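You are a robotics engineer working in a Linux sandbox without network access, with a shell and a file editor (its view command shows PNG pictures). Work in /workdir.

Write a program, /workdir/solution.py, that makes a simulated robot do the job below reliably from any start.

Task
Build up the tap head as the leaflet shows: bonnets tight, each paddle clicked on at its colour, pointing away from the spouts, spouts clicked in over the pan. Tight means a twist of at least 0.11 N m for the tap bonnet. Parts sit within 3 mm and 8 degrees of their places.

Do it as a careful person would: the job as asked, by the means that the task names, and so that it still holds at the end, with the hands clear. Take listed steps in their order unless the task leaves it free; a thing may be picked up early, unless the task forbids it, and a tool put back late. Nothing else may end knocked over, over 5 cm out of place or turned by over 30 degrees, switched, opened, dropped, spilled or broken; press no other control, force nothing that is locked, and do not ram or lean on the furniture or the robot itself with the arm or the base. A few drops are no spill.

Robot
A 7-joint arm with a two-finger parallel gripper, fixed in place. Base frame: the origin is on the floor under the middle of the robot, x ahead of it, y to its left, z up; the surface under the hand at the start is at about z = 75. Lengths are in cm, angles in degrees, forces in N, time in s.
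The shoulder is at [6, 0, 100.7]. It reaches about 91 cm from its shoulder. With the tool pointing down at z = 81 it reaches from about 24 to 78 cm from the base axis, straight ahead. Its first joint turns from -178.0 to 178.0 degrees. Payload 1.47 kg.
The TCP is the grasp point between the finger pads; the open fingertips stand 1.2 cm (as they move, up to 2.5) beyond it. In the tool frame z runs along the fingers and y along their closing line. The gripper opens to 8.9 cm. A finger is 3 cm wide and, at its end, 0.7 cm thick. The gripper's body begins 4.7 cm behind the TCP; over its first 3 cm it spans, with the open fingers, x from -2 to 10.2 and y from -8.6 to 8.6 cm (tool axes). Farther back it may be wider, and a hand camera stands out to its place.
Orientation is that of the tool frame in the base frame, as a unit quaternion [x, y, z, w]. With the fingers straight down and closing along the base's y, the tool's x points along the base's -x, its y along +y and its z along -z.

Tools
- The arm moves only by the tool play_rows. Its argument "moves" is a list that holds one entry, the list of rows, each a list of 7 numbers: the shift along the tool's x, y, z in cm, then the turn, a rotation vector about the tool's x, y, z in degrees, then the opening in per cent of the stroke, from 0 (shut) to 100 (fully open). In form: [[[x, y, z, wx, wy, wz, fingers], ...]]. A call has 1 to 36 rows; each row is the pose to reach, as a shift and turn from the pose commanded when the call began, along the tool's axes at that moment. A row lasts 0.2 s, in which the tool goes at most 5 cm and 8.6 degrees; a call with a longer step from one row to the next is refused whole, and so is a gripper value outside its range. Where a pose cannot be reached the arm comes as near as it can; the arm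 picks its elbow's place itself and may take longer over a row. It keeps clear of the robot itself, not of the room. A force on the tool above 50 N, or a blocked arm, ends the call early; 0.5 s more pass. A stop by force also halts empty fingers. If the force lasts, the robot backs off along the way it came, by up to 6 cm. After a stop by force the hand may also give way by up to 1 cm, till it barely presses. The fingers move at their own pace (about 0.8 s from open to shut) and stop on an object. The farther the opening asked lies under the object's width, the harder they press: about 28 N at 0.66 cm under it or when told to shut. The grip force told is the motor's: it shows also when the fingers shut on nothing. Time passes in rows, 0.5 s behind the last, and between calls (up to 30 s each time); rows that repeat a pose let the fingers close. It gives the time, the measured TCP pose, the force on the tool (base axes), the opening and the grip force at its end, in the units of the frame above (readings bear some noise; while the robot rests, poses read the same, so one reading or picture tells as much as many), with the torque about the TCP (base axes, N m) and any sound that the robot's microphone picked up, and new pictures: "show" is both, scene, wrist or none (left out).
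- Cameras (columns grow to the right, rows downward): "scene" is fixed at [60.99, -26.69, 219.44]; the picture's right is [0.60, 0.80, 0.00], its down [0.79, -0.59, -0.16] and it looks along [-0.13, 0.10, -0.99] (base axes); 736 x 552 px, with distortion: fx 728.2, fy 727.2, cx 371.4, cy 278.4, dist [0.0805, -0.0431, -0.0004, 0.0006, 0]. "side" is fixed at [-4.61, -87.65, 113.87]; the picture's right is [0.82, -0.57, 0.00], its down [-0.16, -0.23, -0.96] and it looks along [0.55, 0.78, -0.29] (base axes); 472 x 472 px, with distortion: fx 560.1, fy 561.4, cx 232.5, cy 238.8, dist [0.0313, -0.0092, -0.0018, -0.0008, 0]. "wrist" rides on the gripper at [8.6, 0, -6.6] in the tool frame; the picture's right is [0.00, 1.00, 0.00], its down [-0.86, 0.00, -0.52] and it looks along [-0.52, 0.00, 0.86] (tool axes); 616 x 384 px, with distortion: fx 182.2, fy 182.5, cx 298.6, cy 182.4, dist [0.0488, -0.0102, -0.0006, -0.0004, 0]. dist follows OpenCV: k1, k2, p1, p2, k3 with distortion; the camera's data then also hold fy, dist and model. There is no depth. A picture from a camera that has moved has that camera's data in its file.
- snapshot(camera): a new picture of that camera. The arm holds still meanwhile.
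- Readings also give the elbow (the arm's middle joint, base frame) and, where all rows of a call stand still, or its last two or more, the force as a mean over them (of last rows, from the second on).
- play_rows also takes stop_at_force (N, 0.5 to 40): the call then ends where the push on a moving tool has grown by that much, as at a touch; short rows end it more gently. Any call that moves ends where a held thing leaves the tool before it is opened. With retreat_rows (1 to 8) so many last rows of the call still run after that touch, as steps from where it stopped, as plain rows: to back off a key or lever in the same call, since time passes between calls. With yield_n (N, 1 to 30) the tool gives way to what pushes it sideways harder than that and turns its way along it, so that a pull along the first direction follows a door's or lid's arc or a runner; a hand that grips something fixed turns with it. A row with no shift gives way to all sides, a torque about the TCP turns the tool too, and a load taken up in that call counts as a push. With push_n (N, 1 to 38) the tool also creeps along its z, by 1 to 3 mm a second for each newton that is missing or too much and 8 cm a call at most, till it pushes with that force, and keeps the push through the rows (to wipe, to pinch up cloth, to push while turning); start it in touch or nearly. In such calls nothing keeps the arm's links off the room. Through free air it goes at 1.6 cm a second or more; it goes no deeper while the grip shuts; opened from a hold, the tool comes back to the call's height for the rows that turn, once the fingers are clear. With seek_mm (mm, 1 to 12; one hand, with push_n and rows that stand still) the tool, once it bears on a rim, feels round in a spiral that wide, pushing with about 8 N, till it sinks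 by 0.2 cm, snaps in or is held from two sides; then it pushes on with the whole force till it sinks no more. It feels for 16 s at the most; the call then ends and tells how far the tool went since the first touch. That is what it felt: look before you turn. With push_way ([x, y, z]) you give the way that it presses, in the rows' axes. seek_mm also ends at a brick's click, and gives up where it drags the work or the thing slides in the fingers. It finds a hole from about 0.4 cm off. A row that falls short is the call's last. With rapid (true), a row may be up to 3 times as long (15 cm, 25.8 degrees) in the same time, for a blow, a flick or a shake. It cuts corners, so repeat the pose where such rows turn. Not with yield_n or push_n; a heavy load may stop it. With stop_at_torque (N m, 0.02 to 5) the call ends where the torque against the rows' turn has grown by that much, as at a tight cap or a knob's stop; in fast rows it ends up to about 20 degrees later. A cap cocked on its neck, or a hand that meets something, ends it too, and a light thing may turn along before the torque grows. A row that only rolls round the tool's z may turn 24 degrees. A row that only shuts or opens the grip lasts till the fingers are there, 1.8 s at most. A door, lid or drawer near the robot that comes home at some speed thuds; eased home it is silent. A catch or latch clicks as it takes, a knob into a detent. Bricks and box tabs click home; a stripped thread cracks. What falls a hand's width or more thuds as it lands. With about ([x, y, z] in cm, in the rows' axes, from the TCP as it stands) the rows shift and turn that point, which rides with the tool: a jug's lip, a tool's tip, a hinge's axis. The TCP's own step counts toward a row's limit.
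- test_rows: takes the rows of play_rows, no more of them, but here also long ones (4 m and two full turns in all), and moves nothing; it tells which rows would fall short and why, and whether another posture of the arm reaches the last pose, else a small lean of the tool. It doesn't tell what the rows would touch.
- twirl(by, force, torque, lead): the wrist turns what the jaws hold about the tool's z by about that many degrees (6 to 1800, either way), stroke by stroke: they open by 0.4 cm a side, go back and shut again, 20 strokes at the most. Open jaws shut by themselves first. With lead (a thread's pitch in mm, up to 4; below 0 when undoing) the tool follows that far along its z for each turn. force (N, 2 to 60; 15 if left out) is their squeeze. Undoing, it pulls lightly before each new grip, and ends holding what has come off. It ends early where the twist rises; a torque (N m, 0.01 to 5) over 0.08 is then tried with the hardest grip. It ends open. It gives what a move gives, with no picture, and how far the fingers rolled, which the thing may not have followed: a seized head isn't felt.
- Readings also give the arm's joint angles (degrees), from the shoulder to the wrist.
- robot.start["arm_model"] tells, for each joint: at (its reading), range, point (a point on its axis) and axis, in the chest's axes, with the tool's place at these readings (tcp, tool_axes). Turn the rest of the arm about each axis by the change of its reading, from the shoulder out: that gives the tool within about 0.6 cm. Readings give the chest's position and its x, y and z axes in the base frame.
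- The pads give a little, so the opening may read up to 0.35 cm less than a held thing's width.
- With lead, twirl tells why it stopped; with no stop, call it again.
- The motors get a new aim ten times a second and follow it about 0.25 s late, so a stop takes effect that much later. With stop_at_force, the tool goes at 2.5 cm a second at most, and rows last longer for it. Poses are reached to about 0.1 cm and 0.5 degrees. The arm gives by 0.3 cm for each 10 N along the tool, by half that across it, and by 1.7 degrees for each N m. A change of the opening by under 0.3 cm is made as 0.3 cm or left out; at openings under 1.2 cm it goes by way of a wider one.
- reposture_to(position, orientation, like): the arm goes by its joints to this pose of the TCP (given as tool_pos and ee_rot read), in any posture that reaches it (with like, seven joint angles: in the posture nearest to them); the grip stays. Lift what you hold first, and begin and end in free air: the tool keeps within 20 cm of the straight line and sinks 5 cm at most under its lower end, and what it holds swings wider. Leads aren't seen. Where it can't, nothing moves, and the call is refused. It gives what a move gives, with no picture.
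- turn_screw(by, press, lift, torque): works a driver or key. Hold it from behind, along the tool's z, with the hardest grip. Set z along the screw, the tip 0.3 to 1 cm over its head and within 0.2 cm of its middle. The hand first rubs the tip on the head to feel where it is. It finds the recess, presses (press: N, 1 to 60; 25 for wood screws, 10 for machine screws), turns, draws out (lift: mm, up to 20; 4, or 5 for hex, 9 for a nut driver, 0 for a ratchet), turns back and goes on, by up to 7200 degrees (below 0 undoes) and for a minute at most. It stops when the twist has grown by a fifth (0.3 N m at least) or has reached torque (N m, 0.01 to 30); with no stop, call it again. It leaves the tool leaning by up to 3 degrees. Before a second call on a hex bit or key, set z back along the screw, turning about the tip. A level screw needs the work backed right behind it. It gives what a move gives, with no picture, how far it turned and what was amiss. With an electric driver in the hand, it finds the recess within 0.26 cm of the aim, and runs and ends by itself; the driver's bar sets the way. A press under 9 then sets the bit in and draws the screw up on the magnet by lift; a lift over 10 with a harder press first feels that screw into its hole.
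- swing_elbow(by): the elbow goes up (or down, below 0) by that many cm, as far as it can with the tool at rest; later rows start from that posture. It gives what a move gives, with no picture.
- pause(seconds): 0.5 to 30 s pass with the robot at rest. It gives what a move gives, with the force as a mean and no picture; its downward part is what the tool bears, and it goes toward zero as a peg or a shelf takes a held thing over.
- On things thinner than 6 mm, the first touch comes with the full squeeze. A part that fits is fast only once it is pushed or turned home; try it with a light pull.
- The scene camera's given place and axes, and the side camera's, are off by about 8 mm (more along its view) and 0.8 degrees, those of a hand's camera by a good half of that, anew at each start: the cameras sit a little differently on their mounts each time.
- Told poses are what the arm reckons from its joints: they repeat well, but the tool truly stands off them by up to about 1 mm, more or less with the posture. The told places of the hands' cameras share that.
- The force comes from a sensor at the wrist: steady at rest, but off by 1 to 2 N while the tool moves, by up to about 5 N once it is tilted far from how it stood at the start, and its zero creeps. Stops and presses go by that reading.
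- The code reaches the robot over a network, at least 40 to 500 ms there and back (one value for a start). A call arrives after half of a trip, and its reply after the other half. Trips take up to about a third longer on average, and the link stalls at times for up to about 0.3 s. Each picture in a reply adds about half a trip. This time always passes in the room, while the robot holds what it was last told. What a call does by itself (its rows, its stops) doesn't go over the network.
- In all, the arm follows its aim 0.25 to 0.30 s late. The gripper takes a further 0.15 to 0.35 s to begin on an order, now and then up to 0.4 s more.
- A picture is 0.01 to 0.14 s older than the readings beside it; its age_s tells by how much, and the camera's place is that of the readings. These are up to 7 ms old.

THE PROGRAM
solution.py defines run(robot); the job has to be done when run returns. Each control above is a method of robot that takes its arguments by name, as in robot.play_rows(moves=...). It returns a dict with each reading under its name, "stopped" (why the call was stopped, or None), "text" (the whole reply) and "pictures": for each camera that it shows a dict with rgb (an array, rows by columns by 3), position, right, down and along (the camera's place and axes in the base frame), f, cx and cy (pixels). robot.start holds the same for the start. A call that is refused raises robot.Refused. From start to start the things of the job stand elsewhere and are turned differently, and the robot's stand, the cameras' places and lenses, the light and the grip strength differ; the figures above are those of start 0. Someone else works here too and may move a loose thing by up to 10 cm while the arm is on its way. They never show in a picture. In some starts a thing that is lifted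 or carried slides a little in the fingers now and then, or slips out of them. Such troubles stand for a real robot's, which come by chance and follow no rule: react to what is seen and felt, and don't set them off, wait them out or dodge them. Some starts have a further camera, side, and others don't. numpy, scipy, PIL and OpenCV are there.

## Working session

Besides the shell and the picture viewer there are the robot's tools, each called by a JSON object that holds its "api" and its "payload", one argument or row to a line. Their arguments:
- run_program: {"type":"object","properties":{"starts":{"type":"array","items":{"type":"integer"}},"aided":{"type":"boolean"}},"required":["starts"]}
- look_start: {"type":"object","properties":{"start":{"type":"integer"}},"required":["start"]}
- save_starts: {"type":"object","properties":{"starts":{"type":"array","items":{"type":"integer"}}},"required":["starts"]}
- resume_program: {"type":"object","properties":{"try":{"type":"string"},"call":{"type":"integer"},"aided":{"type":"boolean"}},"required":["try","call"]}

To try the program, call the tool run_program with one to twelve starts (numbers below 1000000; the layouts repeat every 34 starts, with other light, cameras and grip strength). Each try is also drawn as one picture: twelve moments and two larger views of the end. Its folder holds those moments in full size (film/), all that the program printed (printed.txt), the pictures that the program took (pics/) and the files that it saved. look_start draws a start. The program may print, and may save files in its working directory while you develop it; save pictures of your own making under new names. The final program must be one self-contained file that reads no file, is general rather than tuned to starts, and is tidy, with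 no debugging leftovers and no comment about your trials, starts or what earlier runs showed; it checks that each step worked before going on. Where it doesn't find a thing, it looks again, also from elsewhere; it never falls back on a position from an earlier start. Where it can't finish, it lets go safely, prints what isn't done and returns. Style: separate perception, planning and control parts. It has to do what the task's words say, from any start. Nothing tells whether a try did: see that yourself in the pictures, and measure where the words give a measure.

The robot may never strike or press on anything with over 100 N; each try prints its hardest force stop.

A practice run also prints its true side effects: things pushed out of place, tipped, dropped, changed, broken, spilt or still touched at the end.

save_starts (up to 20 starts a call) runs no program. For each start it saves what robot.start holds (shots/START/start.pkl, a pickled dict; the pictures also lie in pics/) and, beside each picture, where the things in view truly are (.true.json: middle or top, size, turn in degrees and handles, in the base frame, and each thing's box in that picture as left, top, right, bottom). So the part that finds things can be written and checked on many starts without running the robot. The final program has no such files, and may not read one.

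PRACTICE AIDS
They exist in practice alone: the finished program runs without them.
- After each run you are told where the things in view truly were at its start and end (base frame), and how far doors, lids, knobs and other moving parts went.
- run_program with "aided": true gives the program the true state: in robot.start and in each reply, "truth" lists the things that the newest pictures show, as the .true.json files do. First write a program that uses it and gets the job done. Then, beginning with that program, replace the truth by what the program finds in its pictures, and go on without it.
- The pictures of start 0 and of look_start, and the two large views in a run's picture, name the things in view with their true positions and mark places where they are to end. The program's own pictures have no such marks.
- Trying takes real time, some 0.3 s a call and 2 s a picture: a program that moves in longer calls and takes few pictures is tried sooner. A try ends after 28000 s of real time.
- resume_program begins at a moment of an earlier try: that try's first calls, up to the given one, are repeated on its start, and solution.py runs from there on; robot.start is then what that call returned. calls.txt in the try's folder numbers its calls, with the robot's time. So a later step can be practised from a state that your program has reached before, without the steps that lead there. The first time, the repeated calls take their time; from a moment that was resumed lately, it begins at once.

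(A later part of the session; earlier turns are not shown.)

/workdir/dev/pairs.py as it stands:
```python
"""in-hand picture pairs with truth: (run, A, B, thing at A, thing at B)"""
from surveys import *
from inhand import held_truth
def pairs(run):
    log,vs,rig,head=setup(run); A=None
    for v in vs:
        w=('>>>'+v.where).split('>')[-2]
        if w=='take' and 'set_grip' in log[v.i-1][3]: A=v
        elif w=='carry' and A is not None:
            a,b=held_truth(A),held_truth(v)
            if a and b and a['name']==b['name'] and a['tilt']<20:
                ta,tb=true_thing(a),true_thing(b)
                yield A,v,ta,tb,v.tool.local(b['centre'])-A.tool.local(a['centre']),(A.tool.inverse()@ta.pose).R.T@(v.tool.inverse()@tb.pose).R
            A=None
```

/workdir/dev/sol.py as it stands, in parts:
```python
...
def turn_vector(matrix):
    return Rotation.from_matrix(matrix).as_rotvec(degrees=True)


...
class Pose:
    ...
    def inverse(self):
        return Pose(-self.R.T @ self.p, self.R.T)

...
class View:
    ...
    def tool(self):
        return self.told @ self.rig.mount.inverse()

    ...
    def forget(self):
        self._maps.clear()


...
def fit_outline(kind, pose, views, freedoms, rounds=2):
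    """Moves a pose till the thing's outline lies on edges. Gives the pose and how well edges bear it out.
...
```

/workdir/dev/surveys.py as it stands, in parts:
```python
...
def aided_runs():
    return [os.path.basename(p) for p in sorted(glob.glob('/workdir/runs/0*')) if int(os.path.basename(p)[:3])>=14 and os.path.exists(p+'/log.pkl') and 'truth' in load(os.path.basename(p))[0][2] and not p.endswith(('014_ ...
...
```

View /workdir/v/a.png

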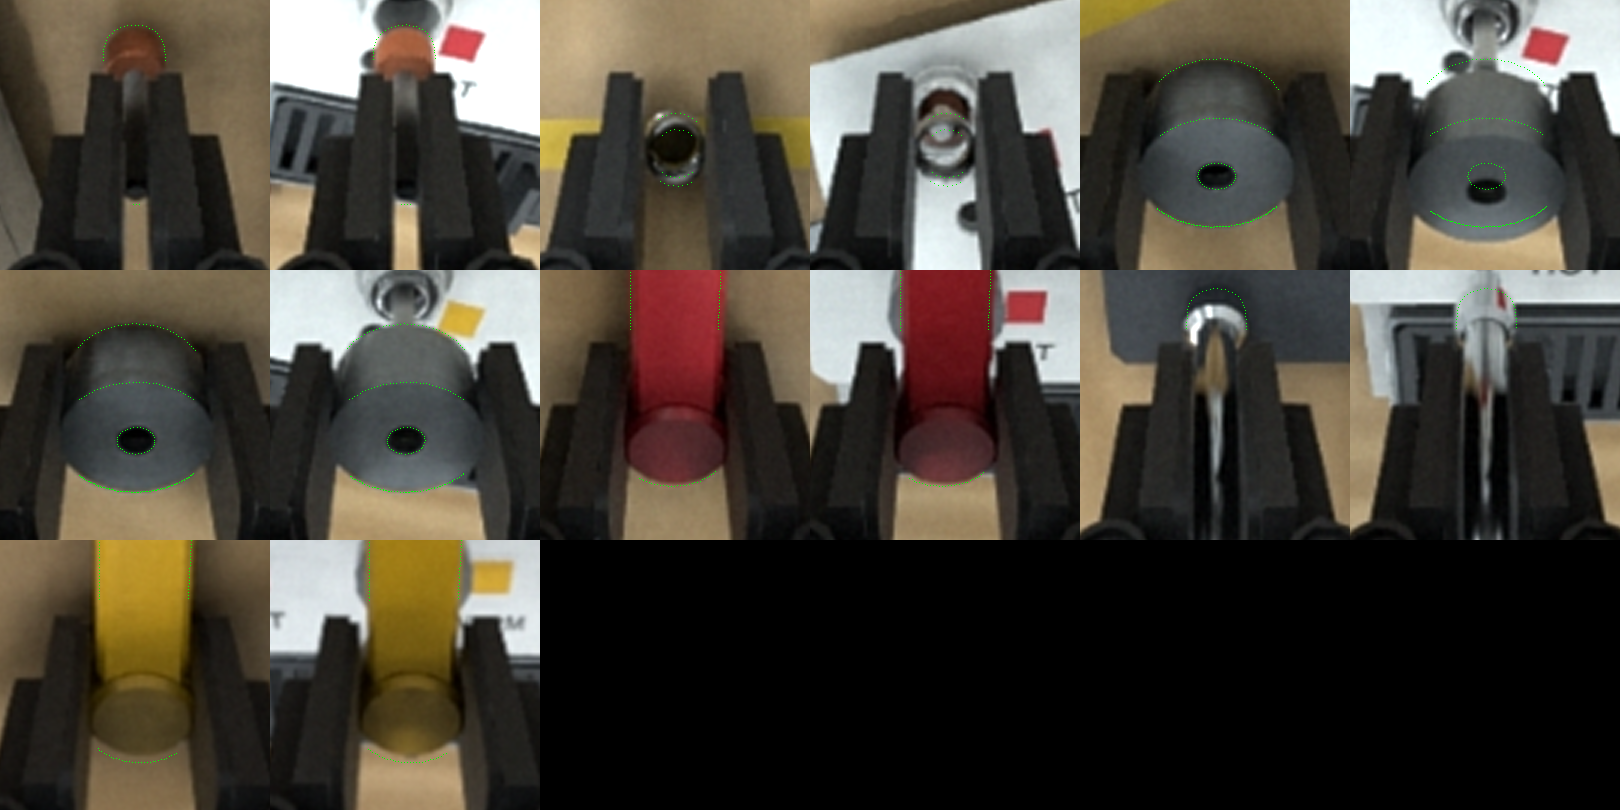

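```bash
cd /workdir; cat > /tmp/d.py <<'E'
from pairs import *
import collections
from multiprocessing import Pool
def job(run):
  out=[]
  for A,B,ta,tb,d,dR in pairs(run):
    own=A.tool.inverse()@ta.pose; r=[]
    for v in (A,B):
        p,s=fit_outline(ta.kind,v.tool@own,[v],[(0.8*v.tool.R[:,2],np.zeros(3))]); r+=[(v.tool.inverse()@p).p[2]-own.p[2],s]
    out.append((ta.kind.name,run,A.i,r[2]-r[0],r[1],r[3],d[0],d[2],np.linalg.norm(turn_vector(dR)[:2]),r[0]))
    A.forget();B.forget()
  return out
R=collections.defaultdict(list)
cv2.setNumThreads(1)
with Pool(2,maxtasksperchild=1) as p:
  for o in p.imap(job,[r for r in aided_runs() if r[:3] in('016','018','019','020')]):
    for x in o: R[x[0]].append(x[1:])
for k,L in R.items():
    a=np.array([x[2:] for x in L]); ok=np.abs(a[:,0]-a[:,4])<.2
    print(k,len(L),'sd',a[ok&(np.abs(a[:,4])<.2),0].std().round(3),'supp',a[:,1].min().round(2),np.percentile(a[:,2],[0,10,50]).round(2),'bias',a[:,6].mean().round(2))
    for x in L:
        if abs(x[2])>.12 or abs(x[6])>.2 or abs(x[5])>.22: print('   ',x[0][4:],x[1],'fit %.2f s %.2f %.2f true dx %.2f dz %.2f tilt %.0f'%x[2:8])
E
dev/py /tmp/d.py
```

```text
spring 52 sd 0.068 supp 0.19 [0.24 0.27 0.36] bias -0.07
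    start0 46 fit 0.41 s 0.34 0.47 true dx -0.05 dz 0.07 tilt 0
    start0 163 fit -0.13 s 0.38 0.32 true dx -0.02 dz 0.06 tilt 0
    start1 147 fit -0.12 s 0.34 0.35 true dx -0.00 dz 0.05 tilt 0
    start102 52 fit 0.53 s 0.31 0.50 true dx 0.08 dz 0.05 tilt 0
    start112 234 fit -0.65 s 0.37 0.43 true dx -0.05 dz -0.06 tilt 0
    start116 254 fit -0.30 s 0.43 0.42 true dx -0.08 dz 0.09 tilt 0
    start116 272 fit -0.54 s 0.41 0.32 true dx -0.05 dz 0.02 tilt 0
    start116 289 fit -0.66 s 0.36 0.42 true dx -0.08 dz 0.08 tilt 0
    start134 147 fit 0.20 s 0.24 0.28 true dx -0.01 dz 0.08 tilt 0
    start134 166 fit 0.60 s 0.35 0.50 true dx 0.01 dz 0.03 tilt 0
    start134 208 fit -0.12 s 0.28 0.45 true dx -0.03 dz -0.00 tilt 0
    start104 161 fit 0.72 s 0.33 0.47 true dx 0.02 dz 0.08 tilt 0
    start104 178 fit -0.84 s 0.36 0.37 true dx 0.07 dz 0.09 tilt 0
    start104 195 fit -0.69 s 0.29 0.37 true dx 0.04 dz 0.10 tilt 0
    start105 142 fit -0.60 s 0.40 0.39 true dx 0.04 dz 0.02 tilt 1
    start105 177 fit -0.28 s 0.40 0.43 true dx 0.01 dz 0.04 tilt 0
    start107 141 fit -0.49 s 0.37 0.40 true dx 0.06 dz 0.10 tilt 0
    start107 184 fit -0.43 s 0.35 0.40 true dx -0.03 dz 0.08 tilt 0
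    start108 173 fit -0.77 s 0.37 0.29 true dx 0.03 dz 0.05 tilt 0
    start108 190 fit -0.76 s 0.39 0.38 true dx -0.07 dz 0.03 tilt 0
    start110 146 fit -0.13 s 0.30 0.27 true dx 0.01 dz 0.01 tilt 0
    start110 180 fit -0.17 s 0.27 0.31 true dx -0.06 dz 0.08 tilt 0
    start115 201 fit -0.63 s 0.19 0.37 true dx -0.04 dz 0.07 tilt 0
    start117 162 fit -0.80 s 0.35 0.39 true dx 0.01 dz 0.06 tilt 0
    start117 196 fit -0.87 s 0.32 0.40 true dx 0.01 dz 0.07 tilt 0
    start118 189 fit -0.77 s 0.41 0.33 true dx 0.04 dz -0.01 tilt 1
    start118 207 fit -0.44 s 0.34 0.38 true dx 0.06 dz -0.01 tilt 1
pan 19 sd 0.049 supp 0.44 [0.34 0.39 0.45] bias 0.02
    start0 62 fit 0.15 s 0.54 0.44 true dx -0.21 dz -0.02 tilt 0
    start102 71 fit 0.37 s 0.44 0.39 true dx -0.06 dz -0.01 tilt 0
    start104 52 fit -0.55 s 0.45 0.43 true dx -0.01 dz 0.00 tilt 0
    start110 52 fit 0.31 s 0.47 0.34 true dx -0.14 dz 0.32 tilt 0
grille 22 sd 0.025 supp 0.32 [0.32 0.34 0.39] bias 0.08
    start109 99 fit 0.41 s 0.57 0.39 true dx 0.08 dz 0.37 tilt 0
    start109 294 fit 0.35 s 0.43 0.37 true dx 0.01 dz 0.35 tilt 0
    start116 127 fit 0.76 s 0.49 0.48 true dx 0.09 dz 0.65 tilt 0
plunger 60 sd 0.091 supp 0.0 [0.   0.48 0.71] bias -0.13
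    start0 115 fit -0.22 s 0.33 0.73 true dx -0.04 dz 0.00 tilt 0
    start112 123 fit 0.13 s 0.38 0.78 true dx 0.07 dz -0.09 tilt 0
    start113 118 fit -0.24 s 0.29 0.69 true dx -0.03 dz 0.03 tilt 0
    start116 202 fit 0.16 s 0.31 0.74 true dx -0.01 dz -0.05 tilt 0
    start116 236 fit 0.34 s 0.34 0.79 true dx 0.02 dz -0.02 tilt 0
    start134 111 fit -0.14 s 0.29 0.69 true dx -0.02 dz -0.01 tilt 0
    start104 87 fit -0.13 s 0.22 0.74 true dx 0.02 dz -0.01 tilt 0
    start104 121 fit -0.26 s 0.23 0.62 true dx 0.01 dz 0.01 tilt 0
    start105 124 fit -0.17 s 0.33 0.74 true dx 0.02 dz -0.03 tilt 1
    start107 123 fit 0.13 s 0.31 0.74 true dx 0.04 dz 0.07 tilt 1
    start114 125 fit -0.98 s 0.22 0.69 true dx -0.07 dz -0.03 tilt 1
    start115 132 fit -0.17 s 0.33 0.70 true dx -0.00 dz 0.01 tilt 1
    start118 90 fit -0.25 s 0.32 0.60 true dx 0.05 dz -0.05 tilt 0
    start118 108 fit 0.14 s 0.28 0.66 true dx 0.01 dz 0.15 tilt 0
    start107 305 fit -0.27 s 0.31 0.51 true dx 0.03 dz 0.02 tilt 0
    start107 455 fit -0.16 s 0.30 0.48 true dx 0.01 dz -0.00 tilt 0
    start116 109 fit -0.24 s 0.33 0.48 true dx -0.03 dz -0.05 tilt 0
    start116 410 fit -0.17 s 0.33 0.51 true dx 0.02 dz 0.01 tilt 0
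bonnet 56 sd 0.017 supp 0.35 [0.22 0.27 0.48] bias -0.01
    start104 212 fit -0.37 s 0.44 0.53 true dx 0.07 dz -0.34 tilt 0
    start114 219 fit -0.29 s 0.43 0.44 true dx 0.01 dz -0.24 tilt 1
paddle 35 sd 0.051 supp 0.36 [0.32 0.59 0.69] bias 0.04
    start0 298 fit -0.00 s 0.69 0.82 true dx 0.23 dz 0.09 tilt 0
    start102 326 fit -0.15 s 0.64 0.81 true dx -0.06 dz 0.01 tilt 0
    start113 334 fit -0.15 s 0.57 0.80 true dx -0.00 dz 0.03 tilt 0
    start108 311 fit 0.31 s 0.67 0.73 true dx -0.13 dz 0.07 tilt 0
    start110 302 fit 0.28 s 0.62 0.76 true dx 0.26 dz -0.03 tilt 0
    start117 348 fit 0.04 s 0.69 0.68 true dx -0.22 dz 0.06 tilt 0
spout 13 sd 0.0 supp 0.46 [0.26 0.28 0.4 ] bias -0.74
    start1 383 fit 0.84 s 0.73 0.45 true dx -0.06 dz 0.01 tilt 3
    start1 401 fit 0.78 s 0.71 0.41 true dx -0.17 dz -0.04 tilt 2
    start104 368 fit 0.90 s 0.65 0.38 true dx 0.13 dz 0.07 tilt 3
    start104 387 fit 0.88 s 0.65 0.40 true dx 0.06 dz -0.03 tilt 3
    start105 371 fit 1.66 s 0.57 0.41 true dx 0.02 dz 0.01 tilt 3
    start105 390 fit 0.94 s 0.64 0.43 true dx -0.10 dz -0.01 tilt 3
    start110 357 fit 0.83 s 0.52 0.27 true dx 0.11 dz 0.01 tilt 3
    start110 377 fit 0.83 s 0.61 0.34 true dx 0.17 dz -0.02 tilt 3
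    start115 372 fit 0.97 s 0.60 0.44 true dx 0.01 dz -0.01 tilt 3
    start115 412 fit 0.92 s 0.58 0.36 true dx -0.04 dz 0.03 tilt 3
    start117 375 fit 0.15 s 0.65 0.32 true dx 0.02 dz -0.06 tilt 3
    start117 395 fit 0.94 s 0.66 0.40 true dx 0.03 dz 0.01 tilt 3
```

```bash
cd /workdir; ls; ls src dev; wc -l src/*
```

```text
dev
pics
runs
shots
solution.py
src
start0
v
dev:
aid.py
ba0.py
base.py
build.py
cam.py
carry.py
dry.py
inhand.py
meas.py
pairs.py
py
rl.py
sheet.py
shim.py
show.py
sol.py
spdata.py
springs.py
surveys.py
x0.npy

src:
00_head.py
05_kinds.py
10_view.py
20_taphead.py
25_fit.py
27_spring.py
30_bench.py
50_kin.py
55_plan.py
70_arm.py
80_job.py
  138 src/00_head.py
   88 src/05_kinds.py
  152 src/10_view.py
  134 src/20_taphead.py
   89 src/25_fit.py
   68 src/27_spring.py
  309 src/30_bench.py
  103 src/50_kin.py
  273 src/55_plan.py
  135 src/70_arm.py
  383 src/80_job.py
 1872 total
```

```bash
cd /workdir; cat src/00_head.py src/05_kinds.py src/10_view.py
```

```text
"""Builds up the dispenser tap head: pan, grille, plungers, springs, bonnets, paddles, spouts.

Lengths are in cm, angles in degrees, forces in N. The file has four parts: geometry,
perception (hand camera), planning (grasps, free places, paths) and control (arm and job).
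"""
import heapq
from dataclasses import dataclass, field, replace
from functools import lru_cache, partial
from itertools import islice, product

import cv2
import numpy as np
from scipy.optimize import least_squares
from scipy.spatial import ConvexHull
from scipy.spatial.transform import Rotation

# =============================================================================
# Geometry
# =============================================================================

UP = np.array([0.0, 0.0, 1.0])
TOOL_DOWN = np.diag([-1.0, 1.0, -1.0])
BENCH_Z = 75.0
FULL_OPENING = 8.87

# The tap head, in its own frame: origin on the bench under the middle valve,
# x away from the pan, y along the row of valves.
VALVE_YS = (8.5, 0.0, -8.5)
DECK_Z = 4.0
NECK_Z = 6.9
STEM_Z = 9.2                                     # top of a seated plunger
MARK_X, MARK_DY, MARK_SIDE = -2.4, -2.8, 1.4
SOCKET_X, SOCKET_RADIUS = -4.0, 0.55
POCKET_X, POCKET_Z = -10.15, 0.6
STATION_HALF_WIDTH = 44.0                        # tape lines part it from the next stations
COLOURS = ("red", "yellow", "blue")


class Trouble(Exception):
    """A step did not work out."""


def unit(v):
    return np.asarray(v, float) / np.linalg.norm(v)


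def wrap(angle):
    return (angle + 180.0) % 360.0 - 180.0


def heading(v):
    return float(np.degrees(np.arctan2(v[1], v[0])))


def turn(vector):
    """Rotation matrix of a rotation vector in degrees."""
    return cv2.Rodrigues(np.radians(np.asarray(vector, float)))[0]


def turn_vector(matrix):
    return Rotation.from_matrix(matrix).as_rotvec(degrees=True)


def about_z(angle):
    return turn([0.0, 0.0, angle])


def tool_axes(yaw, pitch=0.0):
    """Fingers down; the hand camera trails the heading `yaw` and rises with `pitch`."""
    return about_z(yaw) @ TOOL_DOWN @ turn([0.0, pitch, 0.0])


def fingertip_reach(opening):
    """How far the fingertips stand beyond the TCP: they swing on 5.5 cm links."""
    return float(np.sqrt(5.5 ** 2 - (opening / 2 - 0.89) ** 2)) - 3.0


@dataclass(frozen=True)
class Pose:
    p: np.ndarray
    R: np.ndarray

    @staticmethod
    def flat(x, y, z, yaw=0.0):
        return Pose(np.array([x, y, z], float), about_z(yaw))

    @property
    def yaw(self):
        return heading(self.R[:, 0])

    def at(self, points):
        return np.asarray(points, float) @ self.R.T + self.p

    def local(self, points):
        return (np.asarray(points, float) - self.p) @ self.R

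    def inverse(self):
        return Pose(-self.R.T @ self.p, self.R.T)

    def __matmul__(self, other):
        return Pose(self.at(other.p), self.R @ other.R)

    def shifted(self, offset):
        return Pose(self.p + np.asarray(offset, float), self.R)

    def raised(self, height):
        return self.shifted(height * UP)

    def at_height(self, z):
        return self.raised(z - self.p[2])


def box(x, y, z):
    return np.array([[a, b, c] for a in x for b in y for c in z], float)


def ring(radius, z, count=24):
    a = np.arange(count) * 2 * np.pi / count
    return np.stack([radius * np.cos(a), radius * np.sin(a), np.full(count, float(z))], 1)


def cylinder(radius, low, high):
    return np.vstack([ring(radius, low), ring(radius, high)])


def finger_solids(opening):
    """Convex pieces of the two fingers and their links, in the tool frame."""
    pad, tip = opening / 2, fingertip_reach(opening)
    one = [box((-1.5, 1.5), (pad, pad + 0.7), (tip - 1.8, tip)),
           box((-1.5, 1.5), (pad, pad + 1.15), (tip - 5.4, tip - 1.8)),
           np.vstack([box((-1.8, 1.8), (pad + 0.3, pad + 1.6), (tip - 4.1,)),
                      box((-1.8, 1.8), (pad + 0.3, pad + 4.3), (tip - 6.4,)),
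                      box((-1.8, 1.8), (1.0, max(6.5, pad + 4.3)), (-6.0,))])]
    return one + [solid * [1, -1, 1] for solid in one]


HAND_BODY = [box((-2.0, 3.9), (-6.5, 6.5), (-7.7, -4.7)), box((3.9, 10.4), (-4.8, 4.8), (-9.5, -4.7)),
             box((-4.0, 5.0), (-6.0, 6.0), (-16.0, -7.7)), cylinder(4.8, -29.0, -16.0)]


def tube(path, radius):
    """Convex pieces of a round tube along a path of (x, z) points."""
    path = np.asarray(path, float)
    along = np.gradient(path, axis=0)
    hoops = [ring(radius, 0, 12) @ turn([0, np.degrees(np.arctan2(dx, dz)), 0]).T + [x, 0, z]
             for (x, z), (dx, dz) in zip(path, along)]
    return [np.vstack(pair) for pair in zip(hoops, hoops[1:])]


@dataclass(frozen=True, eq=False)
class Kind:
    """A sort of thing. Its frame stands under its axis and lies as the head's does once it is fitted."""
    name: str
    solids: list                                 # its bulk, in convex pieces
    looks: list                                  # groups of convex pieces whose outlines show as edges
    round: bool = False                          # the same from all sides

    @property
    def height(self):
        return max(solid[:, 2].max() for solid in self.solids)


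@dataclass(eq=False)
class Thing:
    kind: Kind
    pose: Pose
    colour: str = ""
    support: float = 0.0                         # how well pictures bear its pose out, 0 to 1

    @property
    def solids(self):
        return [self.pose.at(solid) for solid in self.kind.solids]

    @property
    def middle(self):
        corners = np.vstack(self.solids)
        return (corners.min(0) + corners.max(0)) / 2

    @property
    def top(self):
        return np.vstack(self.solids)[:, 2].max()

    @property
    def name(self):
        return f"{self.colour} {self.kind.name}".strip()

    @property
    def upright(self):
        return self.pose.R[2, 2] > 0.9


def face(half_x, half_y, z):
    return box((-half_x, half_x), (-half_y, half_y), (z,))


def slab(half_x, half_y, low, high):
    return box((-half_x, half_x), (-half_y, half_y), (low, high))


SPOUT_PATH = [(0, 2.3), (0, 4.6)] + [(3 * np.cos(a) - 3, 4.9 + 3 * np.sin(a)) for a in np.linspace(0, np.pi, 9)]
SPOUT_SOLIDS = [cylinder(0.5, 0, 1.7), cylinder(0.8, 1.7, 2.3)] + tube(SPOUT_PATH + [(-6, 4.4)], 0.5)
PLUNGER_SOLIDS = [cylinder(0.8, 0, 1.0), cylinder(0.3, 1.0, 4.6)]
PADDLE_SOLIDS = [cylinder(1.08, 0, 1.9),
                 np.vstack([box((0.5,), (-0.8, 0.8), (1.1, 1.8)), box((4.75,), (-0.8, 0.8), (0.3, 0.85))])]

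PAN = Kind("pan", [slab(2.8, 12.0, 0, 2.0)], [[face(2.77, 11.97, 2.0)]])
GRILLE = Kind("grille", [slab(2.35, 11.55, 0, 1.7), slab(1.6, 0.3, 1.7, 3.2)], [[face(2.35, 11.52, 1.65)]])
PLUNGER = Kind("plunger", PLUNGER_SOLIDS, [PLUNGER_SOLIDS], round=True)
SPRING = Kind("spring", [cylinder(0.7, 0, 1.5)], [[cylinder(0.7, 0, 1.5)], [ring(0.52, 1.5)]], round=True)
BONNET = Kind("bonnet", [cylinder(1.57, 0, 1.8)],
              [[cylinder(1.57, 0, 1.8)], [ring(1.57, 1.8)], [ring(0.38, 1.8)]], round=True)
PADDLE = Kind("paddle", PADDLE_SOLIDS, [PADDLE_SOLIDS])
SPOUT = Kind("spout", SPOUT_SOLIDS, [SPOUT_SOLIDS[1:]])
RACK = Kind("spout rack", [slab(2.0, 9.0, 0, 1.8)], [[face(2.0, 9.0, 1.8)]])
PEG_PLATE = Kind("peg plate", [slab(2.0, 8.0, 0, 1.0)], [[face(2.0, 8.0, 1.0)]])
RACK_HOLES = (-6.0, 0.0, 6.0)
SPOUT_LEAN = 3.0                                 # a spout leans toward its outlet in the rack's loose hole
BLOCK = box((-5.95, 2.7), (-13.4, 13.4), (0, DECK_Z))
LUGS = box((-6.0, -3.4), (-15.5, 15.5), (0, 0.7))
POCKET = [box((-13.6, -5.95), (-13.4, 13.4), (0, POCKET_Z))] + [box(x, y, (0, 1.25)) for x, y in (
    ((-13.6, -13.1), (-13.4, 13.4)), ((-7.2, -5.95), (-13.4, 13.4)),
    ((-13.6, -5.95), (-13.4, -12.1)), ((-13.6, -5.95), (12.1, 13.4)))]
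VALVES = [cylinder(radius, DECK_Z, top) + [0, y, 0] for y in VALVE_YS for radius, top in ((1.5, 5.5), (1.18, NECK_Z))]
TAP_HEAD = Kind("tap head", [BLOCK, LUGS] + POCKET + VALVES, [])


# =============================================================================
# Perception: pictures
# =============================================================================

@dataclass
class Rig:
    """What is known of the hand camera; refined once the tap head has been seen."""
    mount: Pose                                  # the told camera frame in the tool frame
    error: Pose = field(default_factory=lambda: Pose(np.zeros(3), np.eye(3)))
    wood: np.ndarray = None                      # chroma of the bench top
    white: np.ndarray = None                     # chroma of the tap head's deck


def told_camera(picture):
    u, _, vt = np.linalg.svd(np.array([picture["right"], picture["down"], picture["along"]]).T)
    return Pose(np.array(picture["position"], float), u @ vt)


def told_tool(reading):
    return Pose(np.array(reading["tool_pos"], float), Rotation.from_quat(reading["ee_rot"]).as_matrix())


def chroma(rgb):
    """Log ratios red/green and blue/green, which shade and exposure leave alone."""
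    log = np.log(np.asarray(rgb, np.float32) + 6.0)
    return np.stack([log[..., 0] - log[..., 1], log[..., 2] - log[..., 1]], -1)


def ramp(value, zero, one):
    return np.clip((value - zero) / (one - zero), 0.0, 1.0).astype(np.float32)


def lookup(image, pixels, outside=0.0):
    """Bilinear samples of an image at an array of (column, row) positions."""
    flat = np.asarray(pixels, np.float32).reshape(-1, 2)
    count = len(flat)
    grid = np.resize(flat, (count // 1024 + 1, min(count, 1024), 2))
    values = cv2.remap(image, grid, None, cv2.INTER_LINEAR,
                       borderMode=cv2.BORDER_CONSTANT, borderValue=(outside,) * 4)
    values = values.reshape((-1,) + image.shape[2:])[:count]
    return values.reshape(pixels.shape[:-1] + image.shape[2:])


def plane_grid(pose, half_x, half_y, step):
    """Points on the x-y plane of a pose; the first index runs along its x."""
    xs, ys = (np.arange(-round(h / step), round(h / step) + 1) * step for h in (half_x, half_y))
    x, y = np.meshgrid(xs, ys, indexing="ij")
    return pose.at(np.stack([x, y, np.zeros_like(x)], -1))


class View:
    """One picture of the hand camera with its geometry."""

    def __init__(self, picture, opening, rig):
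        self.rgb = np.asarray(picture["rgb"], np.float32)[..., :3]
        self.told = told_camera(picture)
        self.opening, self.rig = opening, rig
        self.focal = np.array([picture["f"], picture.get("fy", picture["f"])], float)
        self.centre = np.array([picture["cx"], picture["cy"]], float)
        self.dist = np.array(picture.get("dist", np.zeros(5)), float)
        self._maps = {}

    @property
    def camera(self):
        return self.told @ self.rig.error

    @property
    def tool(self):
        return self.told @ self.rig.mount.inverse()

    def project(self, points, camera=None):
        q = (camera or self.camera).local(points)
        depth = np.maximum(q[..., 2], 0.1)
        x, y = q[..., 0] / depth, q[..., 1] / depth
        r2 = np.minimum(x * x + y * y, 4.0)
        k1, k2, p1, p2, k3 = self.dist
        gain = 1 + r2 * (k1 + r2 * (k2 + r2 * k3))
        bent = np.stack([x * gain + 2 * p1 * x * y + p2 * (r2 + 2 * x * x),
                         y * gain + p1 * (r2 + 2 * y * y) + 2 * p2 * x * y], -1)
        return np.where(q[..., 2:] > 0.1, np.clip(bent, -20, 20) * self.focal + self.centre, -4000.0)

    def on_level(self, pixels, z):
        """Where the rays through some pixels meet the level z."""
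        bent = (np.asarray(pixels, float).reshape(-1, 1, 2) - self.centre) / self.focal
        straight = cv2.undistortPointsIter(bent, np.eye(3), self.dist, None, None, (3, 30, 1e-6))
        rays = np.c_[straight.reshape(-1, 2), np.ones(len(bent))] @ self.camera.R.T
        return self.camera.p + rays * ((z - self.camera.p[2]) / np.minimum(rays[:, 2:], -1e-3))

    def sample(self, image, points, outside=0.0):
        return lookup(image, self.project(points), outside)

    def paint(self, solids, grow=0):
        """Mask of the pixels that some convex solids cover."""
        mask = np.zeros(self.rgb.shape[:2], np.uint8)
        for solid in solids:
            pixels = self.project(solid)
            pixels = pixels[pixels[:, 0] > -3999]
            if len(pixels) > 2:
                hull = cv2.convexHull(np.round(pixels * 16).astype(np.int32))
                cv2.fillConvexPoly(mask, hull, 1, shift=4)
        return cv2.dilate(mask, np.ones((2 * grow + 1,) * 2, np.uint8))

    def map(self, name):
        """A per-pixel map by its name in PIXEL_MAPS, worked out once."""
        if name not in self._maps:
            self._maps[name] = PIXEL_MAPS[name](self)
        return self._maps[name]

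    def forget(self):
        self._maps.clear()


def open_map(view):
    """1 where the hand itself does not block the picture."""
    body = box((-2.0, 3.9), (-5.5, 5.5), (-4.7, -7.0))
    solids = [view.tool.at(s) for s in finger_solids(view.opening) + [body]]
    return 1.0 - view.paint(solids, 1 if view.rig.wood is not None else 10).astype(np.float32)


def tint_map(view):
    """Chroma as (u, v): anything grey is near (0, 0), the bench's wood near (1, 0)."""
    dx, dy = view.rig.wood - view.rig.white
    return ((view.map("chroma") - view.rig.white) @ np.array([[dx, -dy], [dy, dx]]) / (dx * dx + dy * dy)).astype(np.float32)


def solid_map(view):
    """1 where something other than the bench's wood shows."""
    u, v = np.moveaxis(view.map("tint"), -1, 0)
    other = np.maximum.reduce([ramp(u, 0.7, 0.35), ramp(np.abs(v), 0.18, 0.45), ramp(u, 1.45, 1.9)])
    light = view.map("light")
    around = cv2.medianBlur(light.astype(np.uint8), 31).astype(np.float32) + 5
    other = np.maximum(other, ramp(light / around, 0.55, 0.35))
    return cv2.morphologyEx(other, cv2.MORPH_CLOSE, np.ones((3, 3), np.uint8))


def shine_map(view):
    """High on thin streaks, light or dark, such as chrome shows."""
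    light = view.map("light")
    streaks = np.abs(light - cv2.medianBlur(light.astype(np.uint8), 15)) / view.map("level")
    return cv2.GaussianBlur(np.minimum(streaks, 0.5), (0, 0), 1.5)


PIXEL_MAPS = {
    "open": open_map,
    "chroma": lambda view: chroma(cv2.GaussianBlur(view.rgb, (0, 0), 0.6)),
    "light": lambda view: view.rgb.mean(-1),
    "level": lambda view: float(np.percentile(view.map("light"), 70)),
    "tint": tint_map,
    "solid": solid_map,
    "shine": shine_map,
    "dark": lambda view: ramp(cv2.GaussianBlur(view.map("light"), (0, 0), 2.0) / view.map("level"), 0.7, 0.55),
}
```

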